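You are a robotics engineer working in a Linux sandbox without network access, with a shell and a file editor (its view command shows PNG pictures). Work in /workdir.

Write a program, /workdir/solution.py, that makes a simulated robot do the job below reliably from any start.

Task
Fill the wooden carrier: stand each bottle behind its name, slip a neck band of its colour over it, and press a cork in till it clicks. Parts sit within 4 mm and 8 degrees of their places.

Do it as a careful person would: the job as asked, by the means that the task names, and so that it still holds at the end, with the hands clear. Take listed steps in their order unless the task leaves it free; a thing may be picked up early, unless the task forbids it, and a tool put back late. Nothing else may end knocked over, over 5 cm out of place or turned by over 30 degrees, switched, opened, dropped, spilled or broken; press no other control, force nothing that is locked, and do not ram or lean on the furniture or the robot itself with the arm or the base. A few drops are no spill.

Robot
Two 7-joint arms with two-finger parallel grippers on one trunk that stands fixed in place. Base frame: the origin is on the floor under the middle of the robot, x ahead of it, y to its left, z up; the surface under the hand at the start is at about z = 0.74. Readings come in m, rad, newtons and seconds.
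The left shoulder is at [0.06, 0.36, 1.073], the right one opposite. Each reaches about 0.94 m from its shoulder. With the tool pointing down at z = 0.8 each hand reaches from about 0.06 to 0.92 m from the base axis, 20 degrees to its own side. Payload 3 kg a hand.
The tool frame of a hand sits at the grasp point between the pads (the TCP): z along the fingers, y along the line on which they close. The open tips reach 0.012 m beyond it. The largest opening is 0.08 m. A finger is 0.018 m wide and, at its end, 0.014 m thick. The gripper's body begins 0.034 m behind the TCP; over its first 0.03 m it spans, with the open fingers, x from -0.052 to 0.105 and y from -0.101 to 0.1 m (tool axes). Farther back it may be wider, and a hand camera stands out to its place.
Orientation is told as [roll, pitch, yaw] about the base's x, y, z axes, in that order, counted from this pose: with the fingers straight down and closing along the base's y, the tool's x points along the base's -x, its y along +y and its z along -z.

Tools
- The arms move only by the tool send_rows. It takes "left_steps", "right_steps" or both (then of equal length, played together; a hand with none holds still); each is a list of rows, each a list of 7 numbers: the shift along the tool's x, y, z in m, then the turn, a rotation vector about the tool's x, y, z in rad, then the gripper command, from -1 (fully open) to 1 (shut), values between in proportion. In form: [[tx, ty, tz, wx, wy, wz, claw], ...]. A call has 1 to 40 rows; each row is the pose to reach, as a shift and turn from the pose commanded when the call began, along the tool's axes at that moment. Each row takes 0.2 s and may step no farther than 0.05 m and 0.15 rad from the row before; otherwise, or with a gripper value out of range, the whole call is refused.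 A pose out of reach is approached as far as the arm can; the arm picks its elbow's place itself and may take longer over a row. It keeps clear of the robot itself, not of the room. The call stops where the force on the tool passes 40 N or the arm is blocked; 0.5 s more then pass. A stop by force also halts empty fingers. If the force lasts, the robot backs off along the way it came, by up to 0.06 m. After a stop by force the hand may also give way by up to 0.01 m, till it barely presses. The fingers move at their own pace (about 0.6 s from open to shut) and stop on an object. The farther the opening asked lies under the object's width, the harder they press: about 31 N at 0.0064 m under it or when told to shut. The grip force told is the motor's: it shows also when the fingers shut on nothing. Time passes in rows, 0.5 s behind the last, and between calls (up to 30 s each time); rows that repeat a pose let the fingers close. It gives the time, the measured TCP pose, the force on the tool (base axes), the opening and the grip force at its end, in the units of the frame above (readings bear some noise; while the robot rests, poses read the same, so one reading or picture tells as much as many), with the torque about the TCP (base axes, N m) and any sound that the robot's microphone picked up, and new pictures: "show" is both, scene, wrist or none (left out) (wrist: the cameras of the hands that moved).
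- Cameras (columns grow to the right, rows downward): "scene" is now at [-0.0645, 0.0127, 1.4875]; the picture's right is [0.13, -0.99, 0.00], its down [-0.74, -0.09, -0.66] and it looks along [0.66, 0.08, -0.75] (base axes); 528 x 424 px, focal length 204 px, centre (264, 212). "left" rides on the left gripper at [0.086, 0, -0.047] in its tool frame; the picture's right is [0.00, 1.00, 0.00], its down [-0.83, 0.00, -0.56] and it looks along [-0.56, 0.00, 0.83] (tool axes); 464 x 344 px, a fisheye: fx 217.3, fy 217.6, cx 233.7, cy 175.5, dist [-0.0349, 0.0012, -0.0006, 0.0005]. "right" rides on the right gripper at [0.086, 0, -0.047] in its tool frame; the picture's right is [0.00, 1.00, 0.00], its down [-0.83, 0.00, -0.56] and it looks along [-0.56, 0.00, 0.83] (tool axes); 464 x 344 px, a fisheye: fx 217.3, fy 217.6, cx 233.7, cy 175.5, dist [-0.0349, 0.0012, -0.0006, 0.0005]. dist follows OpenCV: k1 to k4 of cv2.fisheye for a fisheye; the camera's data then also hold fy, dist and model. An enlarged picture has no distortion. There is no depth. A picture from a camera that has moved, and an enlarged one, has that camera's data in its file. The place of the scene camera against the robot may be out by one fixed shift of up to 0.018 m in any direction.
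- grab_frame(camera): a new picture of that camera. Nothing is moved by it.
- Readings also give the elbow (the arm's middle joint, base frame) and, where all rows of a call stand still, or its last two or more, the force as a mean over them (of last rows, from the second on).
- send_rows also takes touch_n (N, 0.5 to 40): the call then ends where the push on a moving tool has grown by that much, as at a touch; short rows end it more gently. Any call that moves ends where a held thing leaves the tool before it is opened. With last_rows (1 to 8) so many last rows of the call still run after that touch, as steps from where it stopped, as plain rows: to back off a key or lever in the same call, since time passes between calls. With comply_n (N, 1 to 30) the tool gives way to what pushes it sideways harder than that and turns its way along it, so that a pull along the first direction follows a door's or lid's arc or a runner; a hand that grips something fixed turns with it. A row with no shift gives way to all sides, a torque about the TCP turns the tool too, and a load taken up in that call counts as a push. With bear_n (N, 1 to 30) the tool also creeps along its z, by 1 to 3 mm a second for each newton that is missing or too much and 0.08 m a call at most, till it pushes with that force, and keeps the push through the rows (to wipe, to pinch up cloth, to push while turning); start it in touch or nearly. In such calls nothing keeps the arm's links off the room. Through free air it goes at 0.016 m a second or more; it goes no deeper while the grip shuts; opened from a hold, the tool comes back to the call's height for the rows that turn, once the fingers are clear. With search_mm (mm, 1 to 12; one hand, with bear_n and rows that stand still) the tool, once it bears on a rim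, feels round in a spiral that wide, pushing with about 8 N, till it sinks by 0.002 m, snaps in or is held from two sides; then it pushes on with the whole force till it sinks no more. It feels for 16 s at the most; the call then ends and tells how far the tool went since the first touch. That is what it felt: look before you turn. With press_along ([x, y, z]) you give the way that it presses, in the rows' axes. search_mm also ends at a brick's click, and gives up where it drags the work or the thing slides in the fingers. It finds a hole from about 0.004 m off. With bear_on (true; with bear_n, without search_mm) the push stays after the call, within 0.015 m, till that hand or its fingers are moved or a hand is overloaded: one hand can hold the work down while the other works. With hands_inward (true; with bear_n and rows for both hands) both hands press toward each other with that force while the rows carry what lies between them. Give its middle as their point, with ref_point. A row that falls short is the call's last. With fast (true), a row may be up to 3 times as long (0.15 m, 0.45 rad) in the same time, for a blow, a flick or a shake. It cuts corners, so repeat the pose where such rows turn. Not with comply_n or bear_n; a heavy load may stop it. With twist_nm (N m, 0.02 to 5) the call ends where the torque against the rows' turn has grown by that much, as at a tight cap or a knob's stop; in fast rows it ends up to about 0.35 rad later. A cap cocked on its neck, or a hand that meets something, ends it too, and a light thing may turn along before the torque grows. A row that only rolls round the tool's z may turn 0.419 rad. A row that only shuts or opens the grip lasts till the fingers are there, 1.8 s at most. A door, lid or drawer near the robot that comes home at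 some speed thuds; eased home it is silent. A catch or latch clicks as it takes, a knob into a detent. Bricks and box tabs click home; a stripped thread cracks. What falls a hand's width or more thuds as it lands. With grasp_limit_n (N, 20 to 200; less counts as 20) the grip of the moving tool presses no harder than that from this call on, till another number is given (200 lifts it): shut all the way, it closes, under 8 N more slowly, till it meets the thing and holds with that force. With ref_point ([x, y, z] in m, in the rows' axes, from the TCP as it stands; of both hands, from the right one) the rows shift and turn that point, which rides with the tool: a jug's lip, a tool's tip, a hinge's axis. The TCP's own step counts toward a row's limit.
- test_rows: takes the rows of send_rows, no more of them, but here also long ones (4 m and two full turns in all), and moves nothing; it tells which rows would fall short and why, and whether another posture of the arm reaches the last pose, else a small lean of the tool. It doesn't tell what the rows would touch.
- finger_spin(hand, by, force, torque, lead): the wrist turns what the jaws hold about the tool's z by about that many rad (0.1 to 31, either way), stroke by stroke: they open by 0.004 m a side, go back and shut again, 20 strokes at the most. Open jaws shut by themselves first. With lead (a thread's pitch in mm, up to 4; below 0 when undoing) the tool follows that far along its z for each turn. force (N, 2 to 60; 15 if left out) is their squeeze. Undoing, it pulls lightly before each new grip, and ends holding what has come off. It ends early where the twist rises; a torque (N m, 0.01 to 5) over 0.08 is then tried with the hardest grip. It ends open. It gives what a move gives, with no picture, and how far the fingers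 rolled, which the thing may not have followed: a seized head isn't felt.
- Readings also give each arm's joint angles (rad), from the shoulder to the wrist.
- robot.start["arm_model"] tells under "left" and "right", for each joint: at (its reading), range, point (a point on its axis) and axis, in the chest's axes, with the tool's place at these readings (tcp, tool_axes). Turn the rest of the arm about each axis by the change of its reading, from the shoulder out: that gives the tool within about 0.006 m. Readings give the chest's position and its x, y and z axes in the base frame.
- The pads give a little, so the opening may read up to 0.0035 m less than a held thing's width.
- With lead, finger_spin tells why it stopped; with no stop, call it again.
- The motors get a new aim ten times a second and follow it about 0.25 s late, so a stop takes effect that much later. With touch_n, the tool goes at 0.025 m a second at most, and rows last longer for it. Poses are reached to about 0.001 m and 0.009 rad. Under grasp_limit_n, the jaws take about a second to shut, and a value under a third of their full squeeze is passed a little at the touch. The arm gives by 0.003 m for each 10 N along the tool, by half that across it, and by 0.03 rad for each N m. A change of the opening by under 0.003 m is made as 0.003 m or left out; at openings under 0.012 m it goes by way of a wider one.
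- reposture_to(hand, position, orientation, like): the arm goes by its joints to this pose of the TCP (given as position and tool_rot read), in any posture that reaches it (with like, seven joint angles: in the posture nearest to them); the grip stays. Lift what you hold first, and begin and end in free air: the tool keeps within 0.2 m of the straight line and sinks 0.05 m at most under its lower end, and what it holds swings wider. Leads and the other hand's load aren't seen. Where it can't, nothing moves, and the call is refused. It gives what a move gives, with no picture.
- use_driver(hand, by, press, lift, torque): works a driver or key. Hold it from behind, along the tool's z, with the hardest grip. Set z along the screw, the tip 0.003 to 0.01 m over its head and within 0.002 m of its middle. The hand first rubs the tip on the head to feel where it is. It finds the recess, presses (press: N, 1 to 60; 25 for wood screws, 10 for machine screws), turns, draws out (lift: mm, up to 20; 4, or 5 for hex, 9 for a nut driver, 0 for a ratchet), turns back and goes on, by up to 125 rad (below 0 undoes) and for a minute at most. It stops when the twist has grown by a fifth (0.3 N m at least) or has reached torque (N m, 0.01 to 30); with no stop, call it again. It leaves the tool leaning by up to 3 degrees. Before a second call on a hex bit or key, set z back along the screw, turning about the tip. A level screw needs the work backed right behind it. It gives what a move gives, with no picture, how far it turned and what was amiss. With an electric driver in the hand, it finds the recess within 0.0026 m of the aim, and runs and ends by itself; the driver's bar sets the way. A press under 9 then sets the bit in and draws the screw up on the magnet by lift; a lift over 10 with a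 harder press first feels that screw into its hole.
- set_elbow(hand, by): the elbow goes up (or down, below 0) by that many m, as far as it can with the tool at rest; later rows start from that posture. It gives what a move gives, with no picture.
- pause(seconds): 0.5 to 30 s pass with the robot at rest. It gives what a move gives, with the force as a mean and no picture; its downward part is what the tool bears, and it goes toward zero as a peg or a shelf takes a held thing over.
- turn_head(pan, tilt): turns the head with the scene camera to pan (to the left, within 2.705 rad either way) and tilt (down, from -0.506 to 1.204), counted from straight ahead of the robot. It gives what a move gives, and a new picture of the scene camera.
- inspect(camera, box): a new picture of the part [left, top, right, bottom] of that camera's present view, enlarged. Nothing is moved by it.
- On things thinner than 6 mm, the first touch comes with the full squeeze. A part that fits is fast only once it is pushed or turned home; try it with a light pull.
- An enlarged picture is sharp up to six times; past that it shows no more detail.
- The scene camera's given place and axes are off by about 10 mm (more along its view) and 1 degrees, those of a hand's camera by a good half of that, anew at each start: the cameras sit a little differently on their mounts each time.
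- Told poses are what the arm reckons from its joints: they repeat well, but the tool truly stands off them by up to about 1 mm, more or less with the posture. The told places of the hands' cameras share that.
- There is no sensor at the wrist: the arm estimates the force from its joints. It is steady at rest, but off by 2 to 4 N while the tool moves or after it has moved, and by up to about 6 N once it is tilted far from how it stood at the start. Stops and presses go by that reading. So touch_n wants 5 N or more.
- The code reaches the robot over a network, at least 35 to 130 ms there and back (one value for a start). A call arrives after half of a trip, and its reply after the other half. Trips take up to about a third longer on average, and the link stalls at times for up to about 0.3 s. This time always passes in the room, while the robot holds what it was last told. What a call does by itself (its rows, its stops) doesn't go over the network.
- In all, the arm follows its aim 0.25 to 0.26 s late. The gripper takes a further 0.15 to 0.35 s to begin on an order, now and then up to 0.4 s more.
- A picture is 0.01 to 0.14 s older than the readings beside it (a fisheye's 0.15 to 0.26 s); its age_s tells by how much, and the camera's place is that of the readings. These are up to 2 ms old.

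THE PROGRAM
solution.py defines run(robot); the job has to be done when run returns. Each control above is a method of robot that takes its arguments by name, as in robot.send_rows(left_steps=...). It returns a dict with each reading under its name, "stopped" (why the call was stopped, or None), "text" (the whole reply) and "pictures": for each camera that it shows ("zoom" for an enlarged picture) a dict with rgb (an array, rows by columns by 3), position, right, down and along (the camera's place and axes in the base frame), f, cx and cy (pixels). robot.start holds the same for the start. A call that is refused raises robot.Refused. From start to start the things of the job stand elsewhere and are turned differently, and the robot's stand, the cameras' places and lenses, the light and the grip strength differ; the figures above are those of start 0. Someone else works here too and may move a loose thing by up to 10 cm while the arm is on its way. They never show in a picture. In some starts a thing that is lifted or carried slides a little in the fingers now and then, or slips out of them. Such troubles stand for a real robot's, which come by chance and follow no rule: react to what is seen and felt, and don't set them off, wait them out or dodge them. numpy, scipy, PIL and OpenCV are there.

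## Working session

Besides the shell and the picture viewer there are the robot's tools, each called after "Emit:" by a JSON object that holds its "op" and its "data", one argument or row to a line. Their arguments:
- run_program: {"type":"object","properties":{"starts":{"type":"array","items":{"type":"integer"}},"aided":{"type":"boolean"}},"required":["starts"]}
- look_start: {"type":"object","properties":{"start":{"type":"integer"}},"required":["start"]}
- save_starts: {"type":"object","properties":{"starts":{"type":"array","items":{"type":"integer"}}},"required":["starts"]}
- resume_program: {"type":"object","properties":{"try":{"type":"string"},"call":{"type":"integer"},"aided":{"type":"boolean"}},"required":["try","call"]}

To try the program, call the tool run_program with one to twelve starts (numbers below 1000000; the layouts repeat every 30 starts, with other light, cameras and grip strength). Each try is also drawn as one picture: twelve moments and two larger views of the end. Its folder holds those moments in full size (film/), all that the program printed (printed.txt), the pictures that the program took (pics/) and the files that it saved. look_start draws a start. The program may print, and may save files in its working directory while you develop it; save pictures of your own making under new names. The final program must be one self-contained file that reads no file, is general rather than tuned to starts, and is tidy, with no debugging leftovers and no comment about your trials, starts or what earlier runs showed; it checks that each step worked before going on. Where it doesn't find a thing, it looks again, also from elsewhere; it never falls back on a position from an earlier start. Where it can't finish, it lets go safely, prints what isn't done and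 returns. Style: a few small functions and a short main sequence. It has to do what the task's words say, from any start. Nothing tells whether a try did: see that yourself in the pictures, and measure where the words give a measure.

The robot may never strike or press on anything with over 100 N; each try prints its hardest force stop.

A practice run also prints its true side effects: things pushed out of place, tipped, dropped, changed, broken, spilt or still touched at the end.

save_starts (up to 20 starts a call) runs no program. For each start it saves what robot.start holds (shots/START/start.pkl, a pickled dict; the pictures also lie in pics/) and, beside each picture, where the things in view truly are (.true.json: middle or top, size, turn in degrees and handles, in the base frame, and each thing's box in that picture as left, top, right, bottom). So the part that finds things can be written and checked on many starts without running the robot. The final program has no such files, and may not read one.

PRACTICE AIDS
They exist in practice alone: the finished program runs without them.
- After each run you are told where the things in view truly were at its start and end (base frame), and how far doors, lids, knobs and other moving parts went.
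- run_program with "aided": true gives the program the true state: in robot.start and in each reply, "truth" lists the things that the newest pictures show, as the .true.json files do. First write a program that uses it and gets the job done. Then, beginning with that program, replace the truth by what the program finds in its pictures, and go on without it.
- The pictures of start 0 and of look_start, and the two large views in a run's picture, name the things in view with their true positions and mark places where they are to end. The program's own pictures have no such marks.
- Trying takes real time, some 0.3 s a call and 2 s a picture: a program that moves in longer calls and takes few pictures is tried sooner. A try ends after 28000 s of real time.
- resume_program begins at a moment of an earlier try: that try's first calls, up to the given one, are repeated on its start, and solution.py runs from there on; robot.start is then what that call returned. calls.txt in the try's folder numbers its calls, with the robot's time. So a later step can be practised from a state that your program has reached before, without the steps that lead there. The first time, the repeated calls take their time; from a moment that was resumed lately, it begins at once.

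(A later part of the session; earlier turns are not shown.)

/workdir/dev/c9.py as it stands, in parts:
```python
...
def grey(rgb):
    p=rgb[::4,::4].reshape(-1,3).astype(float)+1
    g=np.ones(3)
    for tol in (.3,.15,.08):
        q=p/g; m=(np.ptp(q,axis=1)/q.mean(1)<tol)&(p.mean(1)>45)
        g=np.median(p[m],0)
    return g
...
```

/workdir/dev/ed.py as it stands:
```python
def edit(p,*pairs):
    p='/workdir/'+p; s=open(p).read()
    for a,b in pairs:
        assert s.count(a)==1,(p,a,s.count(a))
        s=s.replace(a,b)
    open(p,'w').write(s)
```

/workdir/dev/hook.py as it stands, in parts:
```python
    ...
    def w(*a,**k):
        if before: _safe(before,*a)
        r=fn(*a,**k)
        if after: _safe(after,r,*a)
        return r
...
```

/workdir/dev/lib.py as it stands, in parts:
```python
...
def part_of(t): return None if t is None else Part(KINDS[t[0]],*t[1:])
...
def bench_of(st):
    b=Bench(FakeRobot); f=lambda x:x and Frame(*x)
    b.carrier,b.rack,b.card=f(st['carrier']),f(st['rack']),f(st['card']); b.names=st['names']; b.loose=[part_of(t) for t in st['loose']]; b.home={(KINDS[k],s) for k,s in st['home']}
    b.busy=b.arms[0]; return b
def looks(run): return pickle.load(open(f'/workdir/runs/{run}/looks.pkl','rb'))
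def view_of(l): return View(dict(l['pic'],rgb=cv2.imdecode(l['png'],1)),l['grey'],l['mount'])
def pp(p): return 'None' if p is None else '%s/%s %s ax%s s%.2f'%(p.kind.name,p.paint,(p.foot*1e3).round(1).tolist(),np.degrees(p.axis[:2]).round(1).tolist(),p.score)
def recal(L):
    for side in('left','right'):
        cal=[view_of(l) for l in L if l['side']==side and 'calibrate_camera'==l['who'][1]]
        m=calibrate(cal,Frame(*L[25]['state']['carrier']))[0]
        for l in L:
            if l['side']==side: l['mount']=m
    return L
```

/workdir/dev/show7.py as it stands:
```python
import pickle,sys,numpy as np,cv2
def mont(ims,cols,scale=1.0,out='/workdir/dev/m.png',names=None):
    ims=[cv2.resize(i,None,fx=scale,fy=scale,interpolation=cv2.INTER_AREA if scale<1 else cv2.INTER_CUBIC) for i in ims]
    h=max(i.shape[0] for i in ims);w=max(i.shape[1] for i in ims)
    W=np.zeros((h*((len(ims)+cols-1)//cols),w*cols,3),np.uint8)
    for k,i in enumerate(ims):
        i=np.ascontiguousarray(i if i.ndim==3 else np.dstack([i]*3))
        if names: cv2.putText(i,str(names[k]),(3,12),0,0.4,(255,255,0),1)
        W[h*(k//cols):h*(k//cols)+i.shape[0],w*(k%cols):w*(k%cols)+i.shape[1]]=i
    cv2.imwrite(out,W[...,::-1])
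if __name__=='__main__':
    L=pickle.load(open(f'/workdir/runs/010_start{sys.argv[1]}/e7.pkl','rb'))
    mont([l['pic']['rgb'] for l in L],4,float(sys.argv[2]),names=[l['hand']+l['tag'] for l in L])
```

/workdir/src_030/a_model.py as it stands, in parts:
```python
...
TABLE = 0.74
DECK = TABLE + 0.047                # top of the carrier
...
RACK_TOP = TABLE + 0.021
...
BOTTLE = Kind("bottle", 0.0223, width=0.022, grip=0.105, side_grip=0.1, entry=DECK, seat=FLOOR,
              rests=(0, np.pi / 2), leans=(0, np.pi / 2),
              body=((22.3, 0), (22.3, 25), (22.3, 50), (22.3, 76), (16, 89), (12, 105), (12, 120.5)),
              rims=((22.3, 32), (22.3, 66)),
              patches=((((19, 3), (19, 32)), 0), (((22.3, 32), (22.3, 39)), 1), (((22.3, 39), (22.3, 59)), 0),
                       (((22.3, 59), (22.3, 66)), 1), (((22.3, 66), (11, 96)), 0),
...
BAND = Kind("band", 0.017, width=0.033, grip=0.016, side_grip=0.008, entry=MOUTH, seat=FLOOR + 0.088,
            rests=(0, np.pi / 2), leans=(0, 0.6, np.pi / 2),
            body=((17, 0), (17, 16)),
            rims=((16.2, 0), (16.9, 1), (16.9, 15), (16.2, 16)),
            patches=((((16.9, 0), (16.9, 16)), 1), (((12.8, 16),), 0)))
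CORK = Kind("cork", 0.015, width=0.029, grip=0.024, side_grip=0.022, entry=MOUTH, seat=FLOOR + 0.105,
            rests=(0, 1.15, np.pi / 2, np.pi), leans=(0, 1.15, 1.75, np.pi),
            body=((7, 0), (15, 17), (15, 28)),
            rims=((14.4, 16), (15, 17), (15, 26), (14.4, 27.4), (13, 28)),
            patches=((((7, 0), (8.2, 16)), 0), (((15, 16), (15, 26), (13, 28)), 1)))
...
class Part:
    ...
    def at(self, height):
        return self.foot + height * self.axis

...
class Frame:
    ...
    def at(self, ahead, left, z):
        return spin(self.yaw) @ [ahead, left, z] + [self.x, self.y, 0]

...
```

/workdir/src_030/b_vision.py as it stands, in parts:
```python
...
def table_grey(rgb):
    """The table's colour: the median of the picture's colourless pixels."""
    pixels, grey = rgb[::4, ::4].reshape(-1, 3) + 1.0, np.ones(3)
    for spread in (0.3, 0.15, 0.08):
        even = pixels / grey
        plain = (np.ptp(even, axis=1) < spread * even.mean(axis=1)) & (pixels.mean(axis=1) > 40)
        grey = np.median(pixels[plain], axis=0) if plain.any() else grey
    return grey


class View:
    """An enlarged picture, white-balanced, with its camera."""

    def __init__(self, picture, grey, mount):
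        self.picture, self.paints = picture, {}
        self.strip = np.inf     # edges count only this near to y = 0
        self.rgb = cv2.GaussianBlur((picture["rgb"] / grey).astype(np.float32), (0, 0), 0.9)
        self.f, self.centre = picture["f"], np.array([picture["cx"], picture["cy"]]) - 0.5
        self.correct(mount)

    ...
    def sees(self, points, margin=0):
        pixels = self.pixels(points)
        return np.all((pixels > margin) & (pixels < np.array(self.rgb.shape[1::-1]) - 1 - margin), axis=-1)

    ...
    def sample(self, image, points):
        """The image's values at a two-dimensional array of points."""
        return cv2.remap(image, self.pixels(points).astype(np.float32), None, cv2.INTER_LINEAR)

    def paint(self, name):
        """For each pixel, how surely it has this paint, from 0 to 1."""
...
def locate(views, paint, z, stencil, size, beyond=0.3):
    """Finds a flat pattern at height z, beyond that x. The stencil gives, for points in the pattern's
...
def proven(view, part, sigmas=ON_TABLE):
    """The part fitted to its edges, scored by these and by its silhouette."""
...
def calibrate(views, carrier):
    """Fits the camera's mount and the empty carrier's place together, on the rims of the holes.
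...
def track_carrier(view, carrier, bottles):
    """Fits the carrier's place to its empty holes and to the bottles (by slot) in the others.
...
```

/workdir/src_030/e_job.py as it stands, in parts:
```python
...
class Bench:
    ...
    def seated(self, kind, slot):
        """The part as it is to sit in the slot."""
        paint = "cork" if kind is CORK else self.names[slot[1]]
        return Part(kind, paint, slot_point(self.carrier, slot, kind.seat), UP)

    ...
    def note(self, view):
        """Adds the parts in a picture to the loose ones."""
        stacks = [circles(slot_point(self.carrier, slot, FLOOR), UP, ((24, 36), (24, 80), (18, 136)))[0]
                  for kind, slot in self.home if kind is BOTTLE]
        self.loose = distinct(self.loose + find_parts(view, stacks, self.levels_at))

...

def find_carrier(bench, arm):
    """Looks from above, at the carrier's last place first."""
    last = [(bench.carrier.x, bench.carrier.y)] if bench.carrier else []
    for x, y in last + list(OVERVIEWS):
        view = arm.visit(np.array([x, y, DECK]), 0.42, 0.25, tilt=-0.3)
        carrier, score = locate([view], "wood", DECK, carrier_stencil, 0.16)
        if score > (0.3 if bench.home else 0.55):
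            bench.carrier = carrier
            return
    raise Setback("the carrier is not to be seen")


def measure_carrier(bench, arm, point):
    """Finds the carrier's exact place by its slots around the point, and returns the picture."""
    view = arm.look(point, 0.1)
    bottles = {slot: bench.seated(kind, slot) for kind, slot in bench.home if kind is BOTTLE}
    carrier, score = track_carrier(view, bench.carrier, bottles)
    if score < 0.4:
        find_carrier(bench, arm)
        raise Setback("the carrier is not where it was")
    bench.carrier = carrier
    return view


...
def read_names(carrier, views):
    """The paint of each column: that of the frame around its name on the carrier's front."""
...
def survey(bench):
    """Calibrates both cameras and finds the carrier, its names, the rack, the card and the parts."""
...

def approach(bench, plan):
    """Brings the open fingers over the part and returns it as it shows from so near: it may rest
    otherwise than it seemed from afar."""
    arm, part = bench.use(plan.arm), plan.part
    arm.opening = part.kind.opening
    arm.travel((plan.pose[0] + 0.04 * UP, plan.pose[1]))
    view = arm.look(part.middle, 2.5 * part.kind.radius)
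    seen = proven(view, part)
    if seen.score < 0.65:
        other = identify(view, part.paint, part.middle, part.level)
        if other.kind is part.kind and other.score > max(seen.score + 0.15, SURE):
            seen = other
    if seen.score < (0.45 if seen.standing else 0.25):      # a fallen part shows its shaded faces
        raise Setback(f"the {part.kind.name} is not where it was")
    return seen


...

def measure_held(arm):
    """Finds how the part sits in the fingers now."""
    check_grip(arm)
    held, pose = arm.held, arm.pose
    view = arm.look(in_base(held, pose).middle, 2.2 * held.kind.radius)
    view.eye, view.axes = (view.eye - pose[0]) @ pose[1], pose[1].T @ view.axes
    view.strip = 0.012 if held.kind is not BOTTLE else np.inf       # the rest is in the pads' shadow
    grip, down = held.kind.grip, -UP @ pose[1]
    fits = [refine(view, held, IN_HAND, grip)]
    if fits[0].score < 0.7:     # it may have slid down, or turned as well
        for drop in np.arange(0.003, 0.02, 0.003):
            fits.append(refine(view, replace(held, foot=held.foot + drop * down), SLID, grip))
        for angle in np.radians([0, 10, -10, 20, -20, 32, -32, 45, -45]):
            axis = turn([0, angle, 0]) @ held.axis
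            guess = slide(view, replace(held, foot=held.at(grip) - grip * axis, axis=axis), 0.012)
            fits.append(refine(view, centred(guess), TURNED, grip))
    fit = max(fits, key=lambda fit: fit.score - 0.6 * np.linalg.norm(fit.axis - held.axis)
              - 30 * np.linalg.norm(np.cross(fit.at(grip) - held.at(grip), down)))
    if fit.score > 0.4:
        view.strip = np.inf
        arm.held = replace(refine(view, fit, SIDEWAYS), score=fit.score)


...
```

View /workdir/dev/m.png

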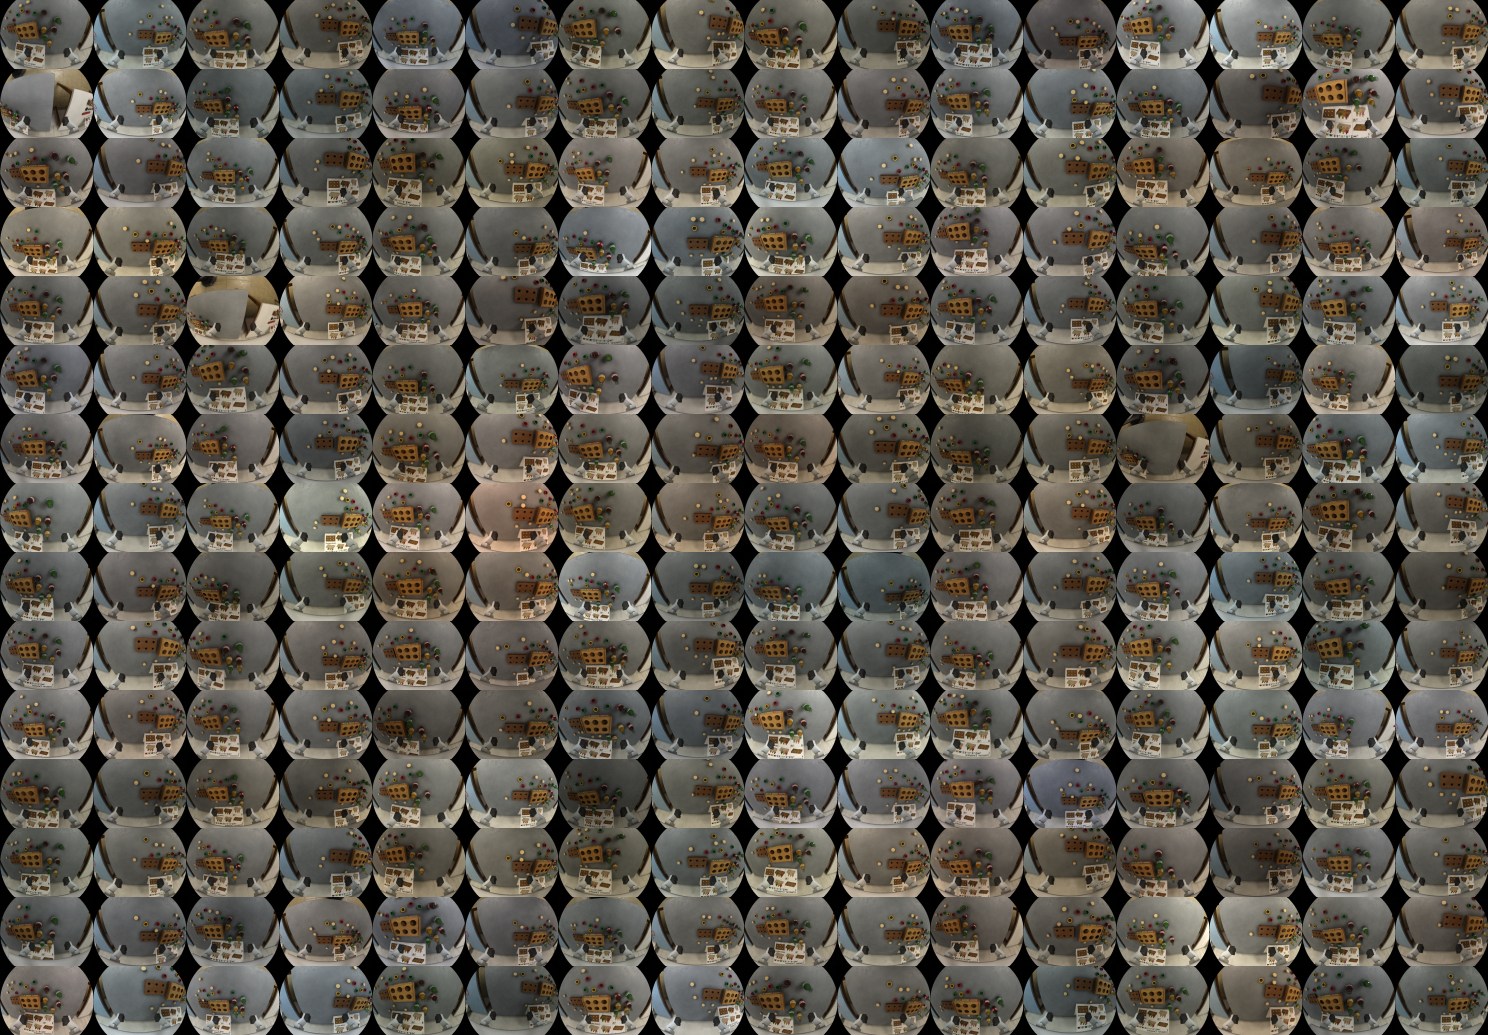

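```bash
cd /workdir/dev && python3 - <<'E'
from lib import *
L=looks('030_start95')
im=cv2.imdecode(L[0]['png'],1)
for n,(x,y) in dict(cork=(111,152),cork2=(171,149),cork3=(8,194),cork4=(107,415),yellow=(120,213),yellow2=(108,223),red=(48,155),green=(204,183),wood=(150,320),wood2=(200,300),rack=(40,345),table=(130,120),table2=(130,180),table3=(330,130),table4=(330,90),table5=(330,60),card=(280,440),qb=(275,235),mb=(322,322)).items(): print(n,im[y-1:y+2,x-1:x+2].reshape(-1,3).mean(0).round())
ims=[cv2.imdecode(l['png'],1)[...,::-1] for l in L[:5]]
mont([np.ascontiguousarray(i) for i in ims],3) if 0 else cv2.imwrite('m.png',np.vstack([np.hstack([cv2.resize(i,(464,464)) for i in ims[:3]]),np.hstack([cv2.resize(i,(464,464)) for i in ims[2:5]])]))
# normal run for comparison
L=looks('029_start65')
v=view_of(L[0]); im=cv2.imdecode(L[0]['png'],1); print(L[0]['grey'])
for t in L[30]['state']['loose']:
    p=part_of(t)
    q=p.at(0.028) if p.kind is CORK else p.at(0.016)+[0.015,0,0] if p.kind is BAND else p.at(0.08)
    if v.sees(q): print(pp(p),v.sample(v.rgb,q[None,None]).round(2))
E
```

```text
cork [255. 254. 207.]
cork2 [255. 254. 211.]
cork3 [255. 254. 207.]
cork4 [254. 254. 180.]
yellow [232. 203.  59.]
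yellow2 [225. 205.  50.]
red [168.  47.  45.]
green [115. 210. 113.]
wood [255. 212. 110.]
wood2 [255. 210. 108.]
rack [159. 109.  68.]
table [198. 198. 186.]
table2 [196. 195. 182.]
table3 [227. 227. 214.]
table4 [244. 244. 231.]
table5 [252. 253. 238.]
card [254. 254. 254.]
qb [204. 151.  68.]
mb [105. 157.  57.]
[105. 103. 100.]
band/red [514.0, -64.7, 740.0] ax[-0.0, -0.0] s0.97 [[[0.44 0.23 0.22]]]
cork/cork [536.3, -0.0, 740.0] ax[0.0, 0.0] s0.96 [[[1.75 1.5  1.07]]]
cork/cork [560.1, 69.0, 740.0] ax[0.0, -0.0] s0.95 [[[1.76 1.51 1.04]]]
band/red [626.3, 33.3, 740.0] ax[-0.0, 0.0] s0.95 [[[0.48 0.22 0.23]]]
cork/cork [533.6, -146.0, 740.0] ax[0.0, 0.0] s0.94 [[[1.68 1.46 1.08]]]
band/green [620.0, 103.2, 740.0] ax[-0.0, -0.0] s0.92 [[[0.32 0.41 0.32]]]
band/yellow [622.9, -39.5, 740.0] ax[0.0, 0.0] s0.91 [[[0.52 0.38 0.11]]]
cork/cork [890.8, -198.9, 740.0] ax[0.0, 0.0] s0.87 [[[0.84 0.72 0.51]]]
bottle/green [833.6, 165.5, 740.0] ax[0.0, -0.0] s0.84 [[[0.43 0.66 0.26]]]
bottle/yellow [692.6, 155.1, 740.0] ax[0.0, -0.0] s0.81 [[[1.1  0.71 0.14]]]
band/green [586.0, -131.7, 740.0] ax[0.0, 0.0] s0.72 [[[0.13 0.24 0.15]]]
bottle/red [622.5, 172.1, 740.0] ax[0.0, -0.0] s0.72 [[[0.4  0.12 0.09]]]
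```

View /workdir/dev/m.png

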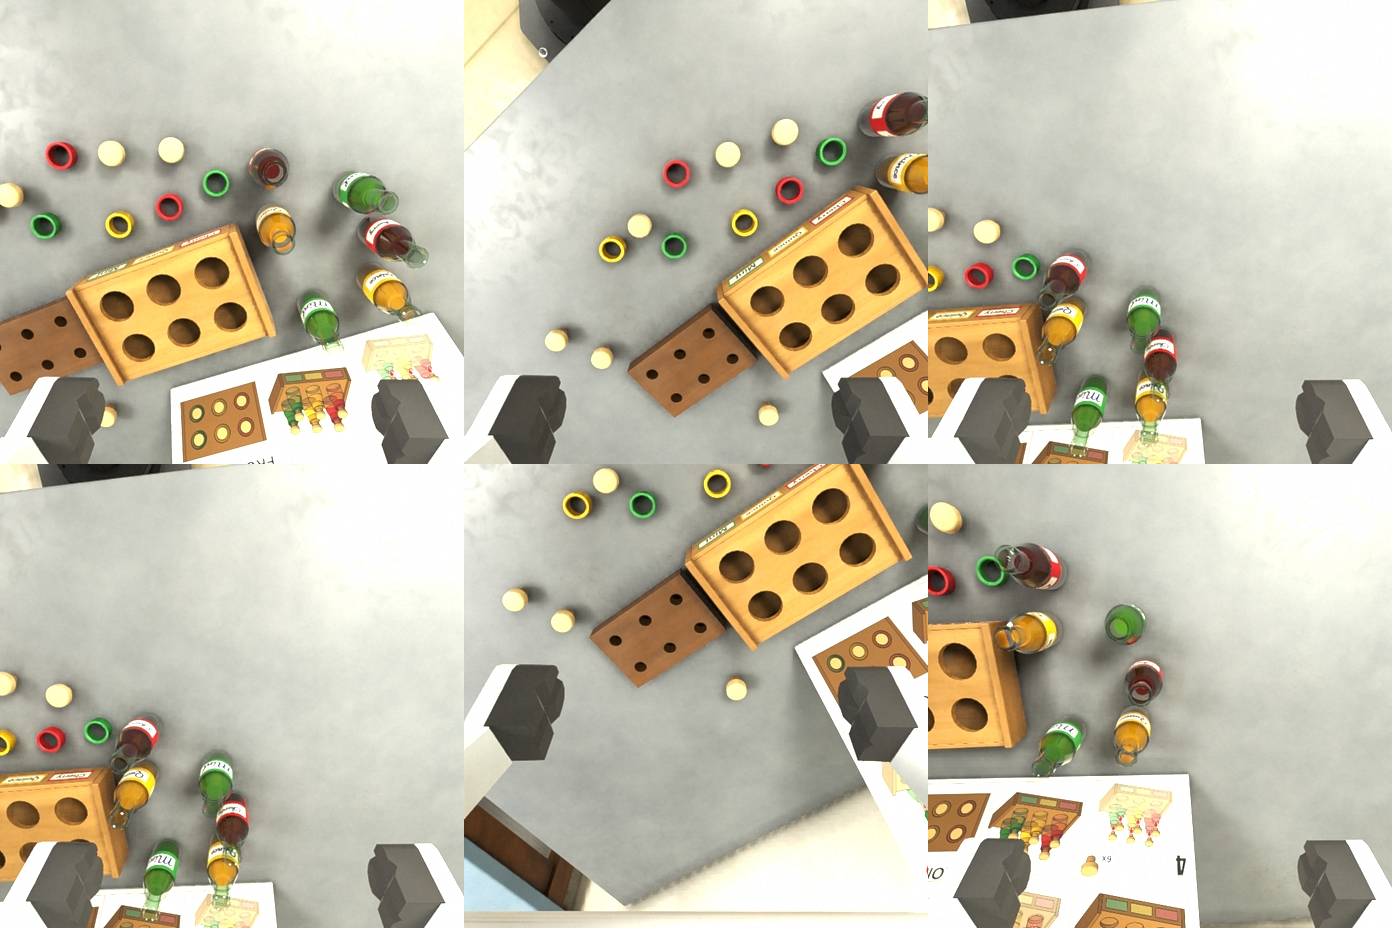

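```bash
cd /workdir/dev && python3 - <<'E'
from ed import edit
edit('src/b_vision.py',
('''    pixels, grey = rgb[::4, ::4].reshape(-1, 3) + 1.0, np.ones(3)
''','''    pixels, grey = rgb[::4, ::4].reshape(-1, 3) + 1.0, np.ones(3)
    pixels = pixels[pixels.mean(axis=1) > 0.45 * np.median(pixels)]
'''),
('''        plain = (np.ptp(even, axis=1) < spread * even.mean(axis=1)) & (pixels.mean(axis=1) > 40)
''','''        plain = np.ptp(even, axis=1) < spread * even.mean(axis=1)
'''),
('''class View:
''','''def balanced(rgb, grey):
    """The picture with the table as grey 1. What an overexposure has cut off is put back: in the
    proportions of cork, wood and yellow paint or, where all of a pixel is cut off, as white."""
    red, green, blue = np.moveaxis(rgb / grey, 2, 0)
    cut = np.cumprod(rgb > 250, axis=2)
    green = np.maximum(green, cut[..., 1] * np.minimum(1.42 * blue, green + 3 * (green - blue)))
    red = np.maximum(red, cut[..., 0] * np.minimum(1.37 * green, green + 0.75 * (green - blue)))
    return np.where(cut[..., 2:], max(2, 255 / grey.min()), np.dstack([red, green, blue])).astype(np.float32)


class View:
'''),
('''cv2.GaussianBlur((picture["rgb"] / grey).astype(np.float32), (0, 0), 0.9)''','''cv2.GaussianBlur(balanced(picture["rgb"], grey), (0, 0), 0.9)'''))
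E
cat > t14.py <<'E'
from lib import *
run=sys.argv[1]; L=looks(run)
def expo(l,target):
    im=cv2.imdecode(l['png'],1).astype(float); g=target/l['grey'].mean()
    rng=np.random.default_rng(0)
    return np.clip(im*g+rng.normal(0,1.0,im.shape),0,255).round().astype(np.uint8)
for target in map(float,sys.argv[2].split(',')):
    greys={}; out={'carrier':[], 'part':[], 'held':[], 'track':[]}; tiles=[]; cal={'left':[],'right':[]}
    for l in L:
        im=expo(l,target or l['grey'].mean())
        if l['side'] not in greys: greys[l['side']]=table_grey(im)
        v=View(dict(l['pic'],rgb=im),greys[l['side']],l['mount']); v0=view_of(l); w=l['who']; b=bench_of(l['state'])
        if w[1]=='find_carrier': out['carrier'].append(locate([v],'wood',DECK,carrier_stencil,0.16)[1])
        elif w[1]=='calibrate_camera': cal[l['side']].append(v); c0=b.carrier; 
        elif w[1]=='survey': tiles.append(v)
        elif w[0]=='approach':
            p=min(b.loose,key=lambda p:np.linalg.norm(p.middle-l['point']))
            a,c=proven(v0,p),proven(v,p); out['part'].append((p.kind.name[:2]+p.paint[0],round(a.score,2),round(c.score,2),round(1e3*np.linalg.norm(a.foot-c.foot),1)))
        elif w[0]=='measure_carrier':
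            bs={s:b.seated(k,s) for k,s in b.home if k is BOTTLE}
            a,c=track_carrier(v0,b.carrier,bs),track_carrier(v,b.carrier,bs); out['track'].append((c[1],1e3*np.hypot(a[0].x-c[0].x,a[0].y-c[0].y)))
        elif w[0]=='measure_held':
            r=[]
            for vv in (v0,v):
                arm=b.arms[0]; arm.look=lambda *a:vv; 
                class A(Arm): pose=l['pose']; width=part_of(l['held']).kind.width
                arm.__class__=A; arm.held=replace(part_of(l['held']),score=0); measure_held(arm); r.append(arm.held)
            out['held'].append((r[0].kind.name[:2]+r[0].paint[0],round(r[0].score,2),round(r[1].score,2),round(1e3*np.linalg.norm(r[0].foot-r[1].foot),1)))
    print('== target',target,greys,'carrier',np.round(out['carrier'],2))
    for s in cal:
        m,c,sc=calibrate(cal[s][:4],c0); print(' cal',s,m*1e3,round(sc,2),read_names(c,cal[s]))
    b=bench_of(pickle.load(open(f'/workdir/runs/{run}/survey.pkl','rb'))); old=b.loose; b.loose=[]
    print(' rack',locate(tiles,'rack',RACK_TOP,rack_stencil,0.12),'\n card',locate(tiles,'white',TABLE,card_stencil,0.23,beyond=b.carrier.x))
    for v in tiles: b.note(v)
    print(' found',len(b.loose),'of',len(old),[ (p.kind.name[:2]+p.paint[0],round(p.score,2),round(1e3*min(np.linalg.norm(p.foot-q.foot) for q in old),1)) for p in b.loose if p.score<0.7 or min(np.linalg.norm(p.foot-q.foot) for q in old)>0.0015])
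    print(' part',[tuple(map(str,x)) for x in out['part'] if x[2]<0.7 or x[3]>0.4]); print(' held',[tuple(map(str,x)) for x in out['held'] if x[2]<0.7 or x[3]>0.5]); print(' track',np.min(out['track'],0)[0].round(2),np.max(out['track'],0)[1].round(2),flush=True)
E
timeout 560 python3 t14.py 030_start96 0,215,170,38 2>&1 | sed "s/np.float64//g; s/'//g"
```

```text
== target 0.0 {left: array([110., 117., 117.]), right: array([ 99., 104., 103.])} carrier [0.84 0.82]
 cal left [  1.4307   3.6195   6.3271   7.7891  -1.6443 -10.9918] 0.97 {-1: green, 0: yellow, 1: red}
 cal right [-0.8806 -1.5304  5.6512  2.3565  7.0796 -3.9729] 0.95 {-1: green, 0: yellow, 1: red}
 rack (Frame(x=(0.696), y=(-0.18200000000000005), yaw=(0.017453292519943295)), 0.6721528172492981) 
 card (Frame(x=(0.9116938113033058), y=(0.014000000000000012), yaw=(-0.03490658503988659)), 0.6226519346237183)
 found 18 of 18 []
 part []
 held []
 track 0.54 0.21
== target 215.0 {left: array([210., 223., 223.]), right: array([213., 223., 223.])} carrier [0.81 0.82]
 cal left [  1.4432   3.6356   6.3164   7.8345  -1.71   -10.9156] 0.91 {-1: green, 0: yellow, 1: red}
 cal right [-0.8937 -1.5425  5.6281  2.3198  7.125  -3.9172] 0.95 {-1: green, 0: yellow, 1: red}
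 rack (Frame(x=(0.696), y=(-0.18200000000000005), yaw=(0.017453292519943295)), 0.6750959157943726) 
 card (Frame(x=(0.9116938113033058), y=(0.016000000000000014), yaw=(-0.03490658503988659)), 0.8053379654884338)
 found 18 of 18 [(bor, (0.64), (0.9))]
 part []
 held []
 track 0.54 0.12
== target 170.0 {left: array([166., 176., 176.]), right: array([167., 175., 175.])} carrier [0.83 0.82]
 cal left [  1.4284   3.6238   6.3258   7.8043  -1.6455 -10.9976] 0.97 {-1: green, 0: yellow, 1: red}
 cal right [-0.8831 -1.5242  5.6528  2.383   7.0747 -3.9024] 0.95 {-1: green, 0: yellow, 1: red}
 rack (Frame(x=(0.696), y=(-0.18200000000000005), yaw=(0.017453292519943295)), 0.6742532849311829) 
 card (Frame(x=(0.9116938113033058), y=(0.016000000000000014), yaw=(-0.03490658503988659)), 0.7196009755134583)
 found 18 of 18 [(coc, (0.92), (2.5)), (bor, (0.68), (0.5))]
 part []
 held []
 track 0.54 0.07
== target 38.0 {left: array([39., 41., 41.]), right: array([39., 41., 41.])} carrier [0.82 0.81]
 cal left [  1.4455   3.6206   6.3251   7.7944  -1.7118 -10.9341] 0.97 {-1: green, 0: yellow, 1: red}
 cal right [-0.8619 -1.5047  5.6724  2.4677  6.9561 -3.8876] 0.95 {-1: green, 0: yellow, 1: red}
 rack (Frame(x=(0.696), y=(-0.18200000000000005), yaw=(0.017453292519943295)), 0.6431668996810913) 
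 card (Frame(x=(0.9136938113033058), y=(0.016000000000000014), yaw=(-0.03490658503988659)), 0.4633093476295471)
 found 18 of 18 [(bor, (0.68), (0.7))]
 part []
 held []
 track 0.52 0.19
```

```bash
cd /workdir && awk '$1>595' runs/030_start97/log.txt | cut -c1-210 | head -120; cat dev/v7.py
```

```text
 595.9  #320 r press 9 [712.1, 49.9, 901.8] tw-2 tl0 F [-0.5, -0.4, 0.5] w 0.0 q [0.4, 0.9, 0.3, 1.1, -0.3, 1.1, 0.1] 
 598.2  #321 r press 12 [712.9, 50.8, 896.6] tw-2 tl0 F [-0.3, 1.4, 0.6] w 0.0 q [0.4, 0.9, 0.3, 1.1, -0.3, 1.1, 0.2] TOUCH heard: snap
 599.0  #322 r rise 1 [712.5, 50.4, 925.3] tw-2 tl0 F [-1.1, 0.7, -0.1] w 0.0 q [0.4, 0.9, 0.3, 1.1, -0.3, 1.2, 0.1] 
 599.0 === BRING cork (-0.5, 1)
 599.0 plan (-0.5, 1) cost 2.46 right cork/cork foot[882.3, -145.4, 740.0] ax[0.0, 0.0, 1.0] s0.96 tw-7 tl24 True
 602.2  #323 r visit 13 [810.2, -155.6, 971.7] tw-8 tl-5 F [0.4, 1.1, -0.3] w 0.0449 q [0.2, 1.0, 0.2, 0.7, -0.2, 1.5, 0.2] 
 602.2  #324 look 117 ['visit', 'confirm']
 602.2 plan (-0.5, 1) cost 2.47 right cork/cork foot[882.2, -145.0, 740.0] ax[0.0, 0.0, 1.0] s0.97 tw-7 tl24 True
 605.8  #325 r approach 14 [882.9, -145.3, 804.4] tw-7 tl24 F [0.4, 0.8, 0.5] w 0.0449 q [0.2, 1.2, 0.1, 1.0, -0.3, 0.6, 0.3] 
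 605.8  #326 look 118 ['approach', 'take']
 605.8 seen cork/cork foot[882.5, -145.0, 740.0] ax[0.0, 0.0, 1.0] s0.96 d [0.3, -0.0, -0.0]
 608.6  #327 r grasp 11 [882.5, -144.8, 763.8] tw-7 tl24 F [0.5, 0.3, 1.3] w 0.0449 q [0.2, 1.3, 0.1, 0.9, -0.3, 0.5, 0.3] 
 610.3  #328 r set_fingers 1 [882.5, -144.7, 763.9] tw-7 tl24 F [0.8, 0.7, 1.4] w 0.0284 q [0.2, 1.3, 0.1, 0.9, -0.3, 0.5, 0.3] 
 614.7  #329 r carry 19 [712.0, 117.7, 914.4] tw1 tl24 F [1.0, 0.6, 1.4] w 0.0284 q [0.4, 0.8, 0.3, 1.4, -0.4, 0.5, 0.2] 
 614.7  #330 look 119 ['measure_carrier', 'line_up']
 614.7 track [-0.1, -0.2, -2.6] 0.73
 614.7 refine line_up bottle/red foot[712.0, 118.1, 751.0] ax[-0.0, -0.0, 1.0] s0.71 d [0.0, -0.1, -0.0]
 614.7  #331 look 120 ['measure_held', 'line_up']
 614.7 refine measure_held cork/cork foot[10.0, -0.0, 21.8] ax[-25.6, -0.0, -0.9] s1.00 d [0.3, -0.1, 0.1]
 616.3  #332 r line_up 4 [710.7, 117.3, 913.9] tw1 tl26 F [-0.3, 1.2, -0.2] w 0.0284 q [0.4, 0.8, 0.3, 1.4, -0.4, 0.5, 0.2] 
 616.3  #333 look 121 ['measure_carrier', 'line_up']
 616.3 track [-0.2, -0.2, -1.1] 0.79
 616.3 refine line_up bottle/red foot[711.8, 117.9, 751.0] ax[-0.0, -0.0, 1.0] s0.70 d [-0.0, -0.1, -0.0]
 616.3  #334 look 122 ['measure_held', 'line_up']
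 616.3 refine measure_held cork/cork foot[9.6, -0.3, 21.6] ax[-25.5, -0.0, -0.9] s0.98 d [-0.4, -0.3, -0.2]
 618.7  #335 r lower 9 [711.5, 118.3, 894.9] tw1 tl27 F [1.1, -0.1, 1.3] w 0.0284 q [0.4, 0.9, 0.3, 1.4, -0.4, 0.4, 0.2] TOUCH
 618.7 LOWERED cork over seat 15.3 off [0.9, 0.9]
 620.3  #336 r insert 5 [710.9, 116.7, 912.4] tw1 tl26 F [0.7, 0.6, -0.2] w 0.0284 q [0.4, 0.8, 0.3, 1.4, -0.4, 0.5, 0.2] 
 620.3  #337 look 123 ['measure_carrier', 'line_up']
 620.3 track [-0.1, 0.5, 0.4] 0.69
 620.3 refine line_up bottle/red foot[711.7, 118.3, 751.0] ax[-0.0, -0.0, 1.0] s0.70 d [-0.0, -0.2, -0.0]
 620.3  #338 look 124 ['measure_held', 'line_up']
 620.3 refine measure_held cork/cork foot[12.2, 1.6, 21.5] ax[-25.5, -0.0, -0.9] s0.86 d [2.6, 1.9, -0.1]
 621.9  #339 r line_up 4 [713.7, 118.1, 915.2] tw2 tl26 F [0.1, 1.0, 0.0] w 0.0284 q [0.4, 0.8, 0.3, 1.4, -0.4, 0.5, 0.2] 
 621.9  #340 look 125 ['measure_carrier', 'line_up']
 621.9 track [0.2, -0.0, -0.2] 0.77
 621.9 refine line_up bottle/red foot[711.9, 118.2, 751.0] ax[0.0, -0.0, 1.0] s0.78 d [0.1, -0.2, -0.0]
 621.9  #341 look 126 ['measure_held', 'line_up']
 621.9 refine measure_held cork/cork foot[12.3, 1.8, 21.6] ax[-25.5, -0.0, -0.9] s0.78 d [0.1, 0.2, 0.1]
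 624.2  #342 r lower 9 [714.4, 118.5, 895.9] tw2 tl27 F [0.7, 1.0, 0.9] w 0.0284 q [0.4, 0.9, 0.3, 1.4, -0.4, 0.4, 0.2] TOUCH
 624.2 LOWERED cork over seat 15.1 off [0.4, 0.8]
 625.8  #343 r insert 5 [713.7, 117.3, 913.8] tw2 tl26 F [0.9, 0.3, 0.4] w 0.0284 q [0.4, 0.8, 0.3, 1.4, -0.4, 0.5, 0.2] 
 625.8  #344 look 127 ['measure_carrier', 'line_up']
 625.8 track [-0.1, -0.1, 0.3] 0.73
 625.8 refine line_up bottle/red foot[711.8, 118.2, 751.0] ax[0.0, -0.0, 1.0] s0.69 d [0.0, -0.1, -0.0]
 625.8  #345 look 128 ['measure_held', 'line_up']
 625.8 refine measure_held cork/cork foot[12.2, 1.6, 21.5] ax[-25.4, -0.0, -0.9] s0.82 d [-0.1, -0.2, -0.0]
 628.1  #346 r lower 9 [713.6, 120.1, 895.8] tw1 tl26 F [0.8, 0.4, 2.9] w 0.0284 q [0.4, 0.9, 0.3, 1.4, -0.4, 0.5, 0.2] TOUCH
 628.1 LOWERED cork over seat 15.1 off [-0.4, 0.4]
 629.7  #347 r insert 5 [714.3, 116.8, 914.3] tw2 tl26 F [-1.0, 1.3, -0.2] w 0.0284 q [0.4, 0.8, 0.3, 1.4, -0.4, 0.5, 0.2] 
 629.7  #348 look 129 ['measure_carrier', 'line_up']
 629.7 track [-0.2, -0.1, 0.4] 0.69
 629.7 refine line_up bottle/red foot[711.5, 118.0, 751.0] ax[0.0, -0.0, 1.0] s0.68 d [0.0, -0.2, -0.0]
 629.7  #349 look 130 ['measure_held', 'line_up']
 629.7 refine measure_held cork/cork foot[12.5, 1.3, 21.6] ax[-25.4, -0.0, -0.9] s0.81 d [0.3, -0.4, 0.1]
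 632.0  #350 r lower 9 [714.3, 116.5, 895.9] tw2 tl27 F [0.6, 0.7, 0.9] w 0.0284 q [0.4, 0.9, 0.3, 1.4, -0.4, 0.4, 0.2] TOUCH
 632.0 LOWERED cork over seat 15.0 off [0.8, 0.6]
 633.6  #351 r insert 5 [712.5, 117.5, 914.1] tw1 tl26 F [0.4, 0.0, -0.7] w 0.0284 q [0.4, 0.8, 0.3, 1.4, -0.4, 0.5, 0.2] 
 633.6  #352 look 131 ['measure_carrier', 'line_up']
 633.6 track [0.3, 0.1, 0.1] 0.73
 633.6 refine line_up bottle/red foot[711.9, 118.1, 751.0] ax[0.0, -0.0, 1.0] s0.78 d [0.1, -0.3, -0.0]
 633.6  #353 look 132 ['measure_held', 'line_up']
 633.6 refine measure_held cork/cork foot[12.2, 1.4, 21.5] ax[-25.3, -0.0, -0.9] s0.88 d [-0.3, 0.1, -0.1]
 636.0  #354 r lower 9 [712.7, 117.5, 895.8] tw2 tl27 F [-0.1, 0.4, 0.5] w 0.0284 q [0.4, 0.9, 0.3, 1.4, -0.4, 0.4, 0.2] TOUCH
 636.0 LOWERED cork over seat 15.1 off [0.7, 0.7]
 637.6  #355 r insert 5 [714.1, 117.3, 913.7] tw2 tl26 F [0.7, 0.8, 0.4] w 0.0284 q [0.4, 0.8, 0.3, 1.4, -0.4, 0.5, 0.2] 
 637.6  #356 look 133 ['measure_carrier', 'line_up']
 637.6 track [0.1, -0.1, -0.7] 0.72
 637.6 refine line_up bottle/red foot[712.0, 118.1, 751.0] ax[0.0, -0.0, 1.0] s0.73 d [0.0, -0.1, -0.0]
 637.6  #357 look 134 ['measure_held', 'line_up']
 637.6 refine measure_held cork/cork foot[12.1, 1.4, 21.5] ax[-25.3, -0.0, -0.9] s0.92 d [-0.1, 0.0, -0.0]
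 639.9  #358 r lower 9 [716.1, 119.4, 895.9] tw2 tl26 F [-0.4, 0.2, 1.5] w 0.0284 q [0.4, 0.9, 0.3, 1.4, -0.4, 0.5, 0.2] TOUCH
 639.9 LOWERED cork over seat 15.3 off [0.5, 0.5]
 641.6  #359 r insert 5 [713.7, 117.5, 914.0] tw1 tl26 F [0.7, 0.7, 0.5] w 0.0284 q [0.4, 0.8, 0.3, 1.4, -0.3, 0.5, 0.2] 
 641.6  #360 look 135 ['measure_carrier', 'line_up']
 641.6 track [-0.1, 0.0, -0.9] 0.74
 641.6 refine line_up bottle/red foot[711.9, 118.2, 751.0] ax[-0.0, -0.0, 1.0] s0.67 d [-0.0, -0.1, -0.0]
 641.6  #361 look 136 ['measure_held', 'line_up']
 641.6 refine measure_held cork/cork foot[12.2, 1.5, 21.5] ax[-25.3, -0.0, -0.9] s0.85 d [0.1, 0.0, 0.0]
 643.9  #362 r lower 9 [715.6, 117.7, 896.0] tw2 tl26 F [0.0, 0.7, 1.1] w 0.0284 q [0.4, 0.9, 0.3, 1.4, -0.4, 0.5, 0.2] TOUCH
 643.9 LOWERED cork over seat 15.3 off [-0.1, 0.8]
 645.5  #363 r insert 5 [713.7, 116.8, 913.4] tw2 tl26 F [1.1, -0.7, 0.4] w 0.0284 q [0.4, 0.8, 0.3, 1.4, -0.3, 0.5, 0.2] 
 645.5  #364 look 137 ['measure_carrier', 'line_up']
 645.5 track [-0.3, -0.0, 0.6] 0.73
 645.5 refine line_up bottle/red foot[711.6, 118.1, 751.0] ax[0.0, -0.0, 1.0] s0.76 d [0.0, -0.1, -0.0]
 645.5  #365 look 138 ['measure_held', 'line_up']
 645.5 refine measure_held cork/cork foot[12.0, 1.5, 21.4] ax[-25.2, 0.0, -0.9] s0.97 d [-0.2, 0.0, -0.1]
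 647.9  #366 r lower 9 [712.2, 119.0, 895.1] tw1 tl26 F [1.6, 0.4, 0.8] w 0.0284 q [0.4, 0.9, 0.3, 1.4, -0.4, 0.4, 0.2] TOUCH
 647.9 LOWERED cork over seat 14.6 off [0.4, 0.3]
 649.4  #367 r insert 5 [712.8, 118.3, 913.7] tw1 tl26 F [0.7, 0.2, 0.6] w 0.0284 q [0.4, 0.8, 0.3, 1.4, -0.3, 0.5, 0.2] 
 649.4 SETBACK the cork does not go into its place
 649.4 rest cost 5.0 cork/cork foot[12.0, 1.5, 21.4] ax[-25.2, 0.0, -0.9] s0.97 cork/cork foot[530.0, 120.0, 740.0] ax[0.0, 0.0, 1.0] s0.97
 653.0  #368 r carry 15 [532.4, 120.0, 803.7] tw-1 tl26 F [1.5, 0.2, 0.2] w 0.0284 q [0.7, 0.7, 0.1, 2.0, -0.5, 0.0, 0.5] 
 653.0  #369 look 139 ['measure_held', 'set_down']
 653.0 refine measure_held cork/cork foot[11.9, 1.9, 21.4] ax[-25.2, 0.0, -0.9] s0.64 d [-0.1, 0.4, -0.0]
 656.0  #370 r set_down 11 [532.9, 120.6, 764.5] tw-0 tl26 F [0.1, 0.2, 1.0] w 0.0284 q [0.7, 0.8, 0.0, 1.9, -0.5, -0.1, 0.5] TOUCH
 657.2  #371 r set_fingers 1 [532.0, 120.3, 764.6] tw-0 tl26 F [0.9, 1.0, 1.5] w 0.0452 q [0.7, 0.8, 0.0, 1.9, -0.5, -0.1, 0.5] 
 658.8  #372 r rise 5 [532.4, 120.0, 804.8] tw-0 tl26 F [0.2, -0.1, 0.4] w 0.0452 q [0.7, 0.7, 0.1, 2.0, -0.5, 0.0, 0.4] 
 659.5  #373 r set_fingers 1 [532.4, 120.0, 804.7] tw-0 tl26 F [0.1, 0.0, 0.4] w 0.0452 q [0.7, 0.7, 0.1, 2.0, -0.5, 0.0, 0.4] 
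 660.9  #374 r rise 4 [532.8, 119.7, 955.8] tw-0 tl26 F [1.4, 0.5, -0.2] w 0.0452 q [0.4, 0.4, 0.3, 2.1, -0.4, 0.3, 0.3] 
 660.9 === BRING cork (-0.5, 1)
 665.5  #375 r park 20 [381.9, -470.0, 1120.0] tw19 tl-0 F [1.2, 0.0, 0.3] w 0.0452 q [-0.2, -0.7, -0.1, 2.6, -0.1, 1.3, -0.2] 
 671.3  #376 l visit 20 [686.3, 111.8, 997.2] tw35 tl0 F [-0.5, 0.4, 1.8] w 0.0 q [0.3, 0.4, 0.0, 1.6, -0.0, 1.1, 0.6] 
 671.3  #377 look 140 ['visit', '<genexpr>']
 671.3 refine shows cork/cork foot[711.5, 118.3, 855.9] ax[-0.0, 0.0, 1.0] s0.02 d [-0.0, 0.0, -0.1]
 675.4  #378 l visit 17 [696.1, 140.5, 997.8] tw-36 tl-0 F [1.0, 0.2, 1.6] w 0.0 q [0.2, 0.5, 0.2, 1.6, -0.1, 1.1, -0.6] 
 675.4  #379 look 141 ['visit', '<genexpr>']
 675.4 refine shows cork/cork foot[711.7, 118.2, 856.3] ax[0.0, -0.0, 1.0] s0.02 d [0.1, -0.0, 0.3]
 675.4 plan (-0.5, 1) cost 0.11 left cork/cork foot[529.7, 120.4, 740.1] ax[-0.0, -0.0, 1.0] s0.60 tw-3 tl-0 True
 679.1  #380 l visit 13 [472.1, 153.2, 970.3] tw-3 tl-5 F [0.1, -0.5, 1.3] w 0.0446 q [0.2, -0.1, 0.2, 2.4, 0.0, 0.9, -0.1] 
 679.1  #381 look 142 ['visit', 'confirm']
 679.1 plan (-0.5, 1) cost 0.11 left cork/cork foot[532.6, 119.2, 740.0] ax[0.0, -0.0, 1.0] s0.97 tw-3 tl-0 True
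 682.5  #382 l approach 13 [533.0, 118.9, 804.0] tw-3 tl0 F [0.6, 1.2, 0.7] w 0.0446 q [0.3, 0.4, 0.2, 2.3, -0.2, 0.4, 0.1] 
 682.5  #383 look 143 ['approach', 'take']
 682.5 seen cork/cork foot[532.4, 119.3, 740.0] ax[0.0, -0.0, 1.0] s0.97 d [-0.2, 0.1, -0.0]
 685.6  #384 l grasp 11 [531.8, 119.7, 764.2] tw-3 tl0 F [-0.5, 1.3, 1.0] w 0.0446 q [0.3, 0.5, 0.1, 2.3, -0.2, 0.4, 0.1] 
 687.2  #385 l set_fingers 1 [532.1, 119.4, 764.3] tw-3 tl-0 F [0.1, 1.3, 1.2] w 0.0284 q [0.3, 0.5, 0.1, 2.2, -0.2, 0.4, 0.1] 
 691.0  #386 l carry 16 [710.2, 119.7, 914.1] tw-17 tl0 F [0.9, 0.1, 2.4] w 0.0284 q [0.2, 0.6, 0.2, 1.6, -0.1, 0.9, -0.2] 
 691.0  #387 look 144 ['measure_carrier', 'line_up']
 691.0 track [-0.9, 0.4, 4.6] 0.79
from lib import *
# in-hand pictures of a kind: run:idx
ims=[];names=[]
for a in sys.argv[3:]:
    run,idx=a.split(':'); L=looks(run)
    for i in map(int,idx.split(',')):
        l=L[i]; v=view_of(l); im=np.clip(v.picture['rgb']*(110/l['grey'].mean()),0,255).astype(np.uint8); held=part_of(l['held']); pose=l['pose']
        h=in_base(held,pose); fit=refine(v,h,(.001,.001,.001,.02,.02,1e-6),h.kind.grip); draw(v,fit,im)
        if h.kind is CORK:
            for u in v.pixels(circles(fit.foot,fit.axis,((7,0),),40)[0]): cv2.circle(im,tuple(np.round(u).astype(int).tolist()),0,(255,0,255),-1)
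        ims.append(im); names.append('%s:%d %s'%(run,i,l['who'][0]))
mont(ims,int(sys.argv[1]),float(sys.argv[2]),names=names)
```

```bash
cd /workdir/dev && python3 v7.py 4 0.85 030_start97:120,122,124,128,130,134,138,145 && grep -n "cork" ../runs/030_start90/log.txt | grep -B3 -A6 "over seat 14.8" | cut -c1-170
```

```text
515: 578.5 plan (-0.5, 1) cost 0.67 right cork/cork foot[529.5, -69.8, 740.0] ax[0.0, 0.0, 1.0] s0.97 tw-2 tl12 True
518: 582.0 seen cork/cork foot[529.8, -69.5, 740.0] ax[0.0, 0.0, 1.0] s0.97 d [0.3, 0.3, -0.0]
526: 590.5 refine measure_held cork/cork foot[4.6, 0.6, 23.6] ax[-12.2, -0.1, -1.0] s1.00 d [-0.7, 0.6, -0.2]
528: 592.9 LOWERED cork over seat 14.8 off [0.6, -0.9]
534: 594.6 refine measure_held cork/cork foot[4.4, 0.4, 23.7] ax[-12.4, -0.1, -1.0] s1.00 d [-0.2, -0.2, 0.1]
536: 597.5 LOWERED cork over seat 1.0 off [0.3, 0.3]
540: 600.4 refine shows cork/cork foot[694.2, 159.8, 857.0] ax[0.0, 0.0, 1.0] s1.00 d [0.3, 0.3, 1.0]
```

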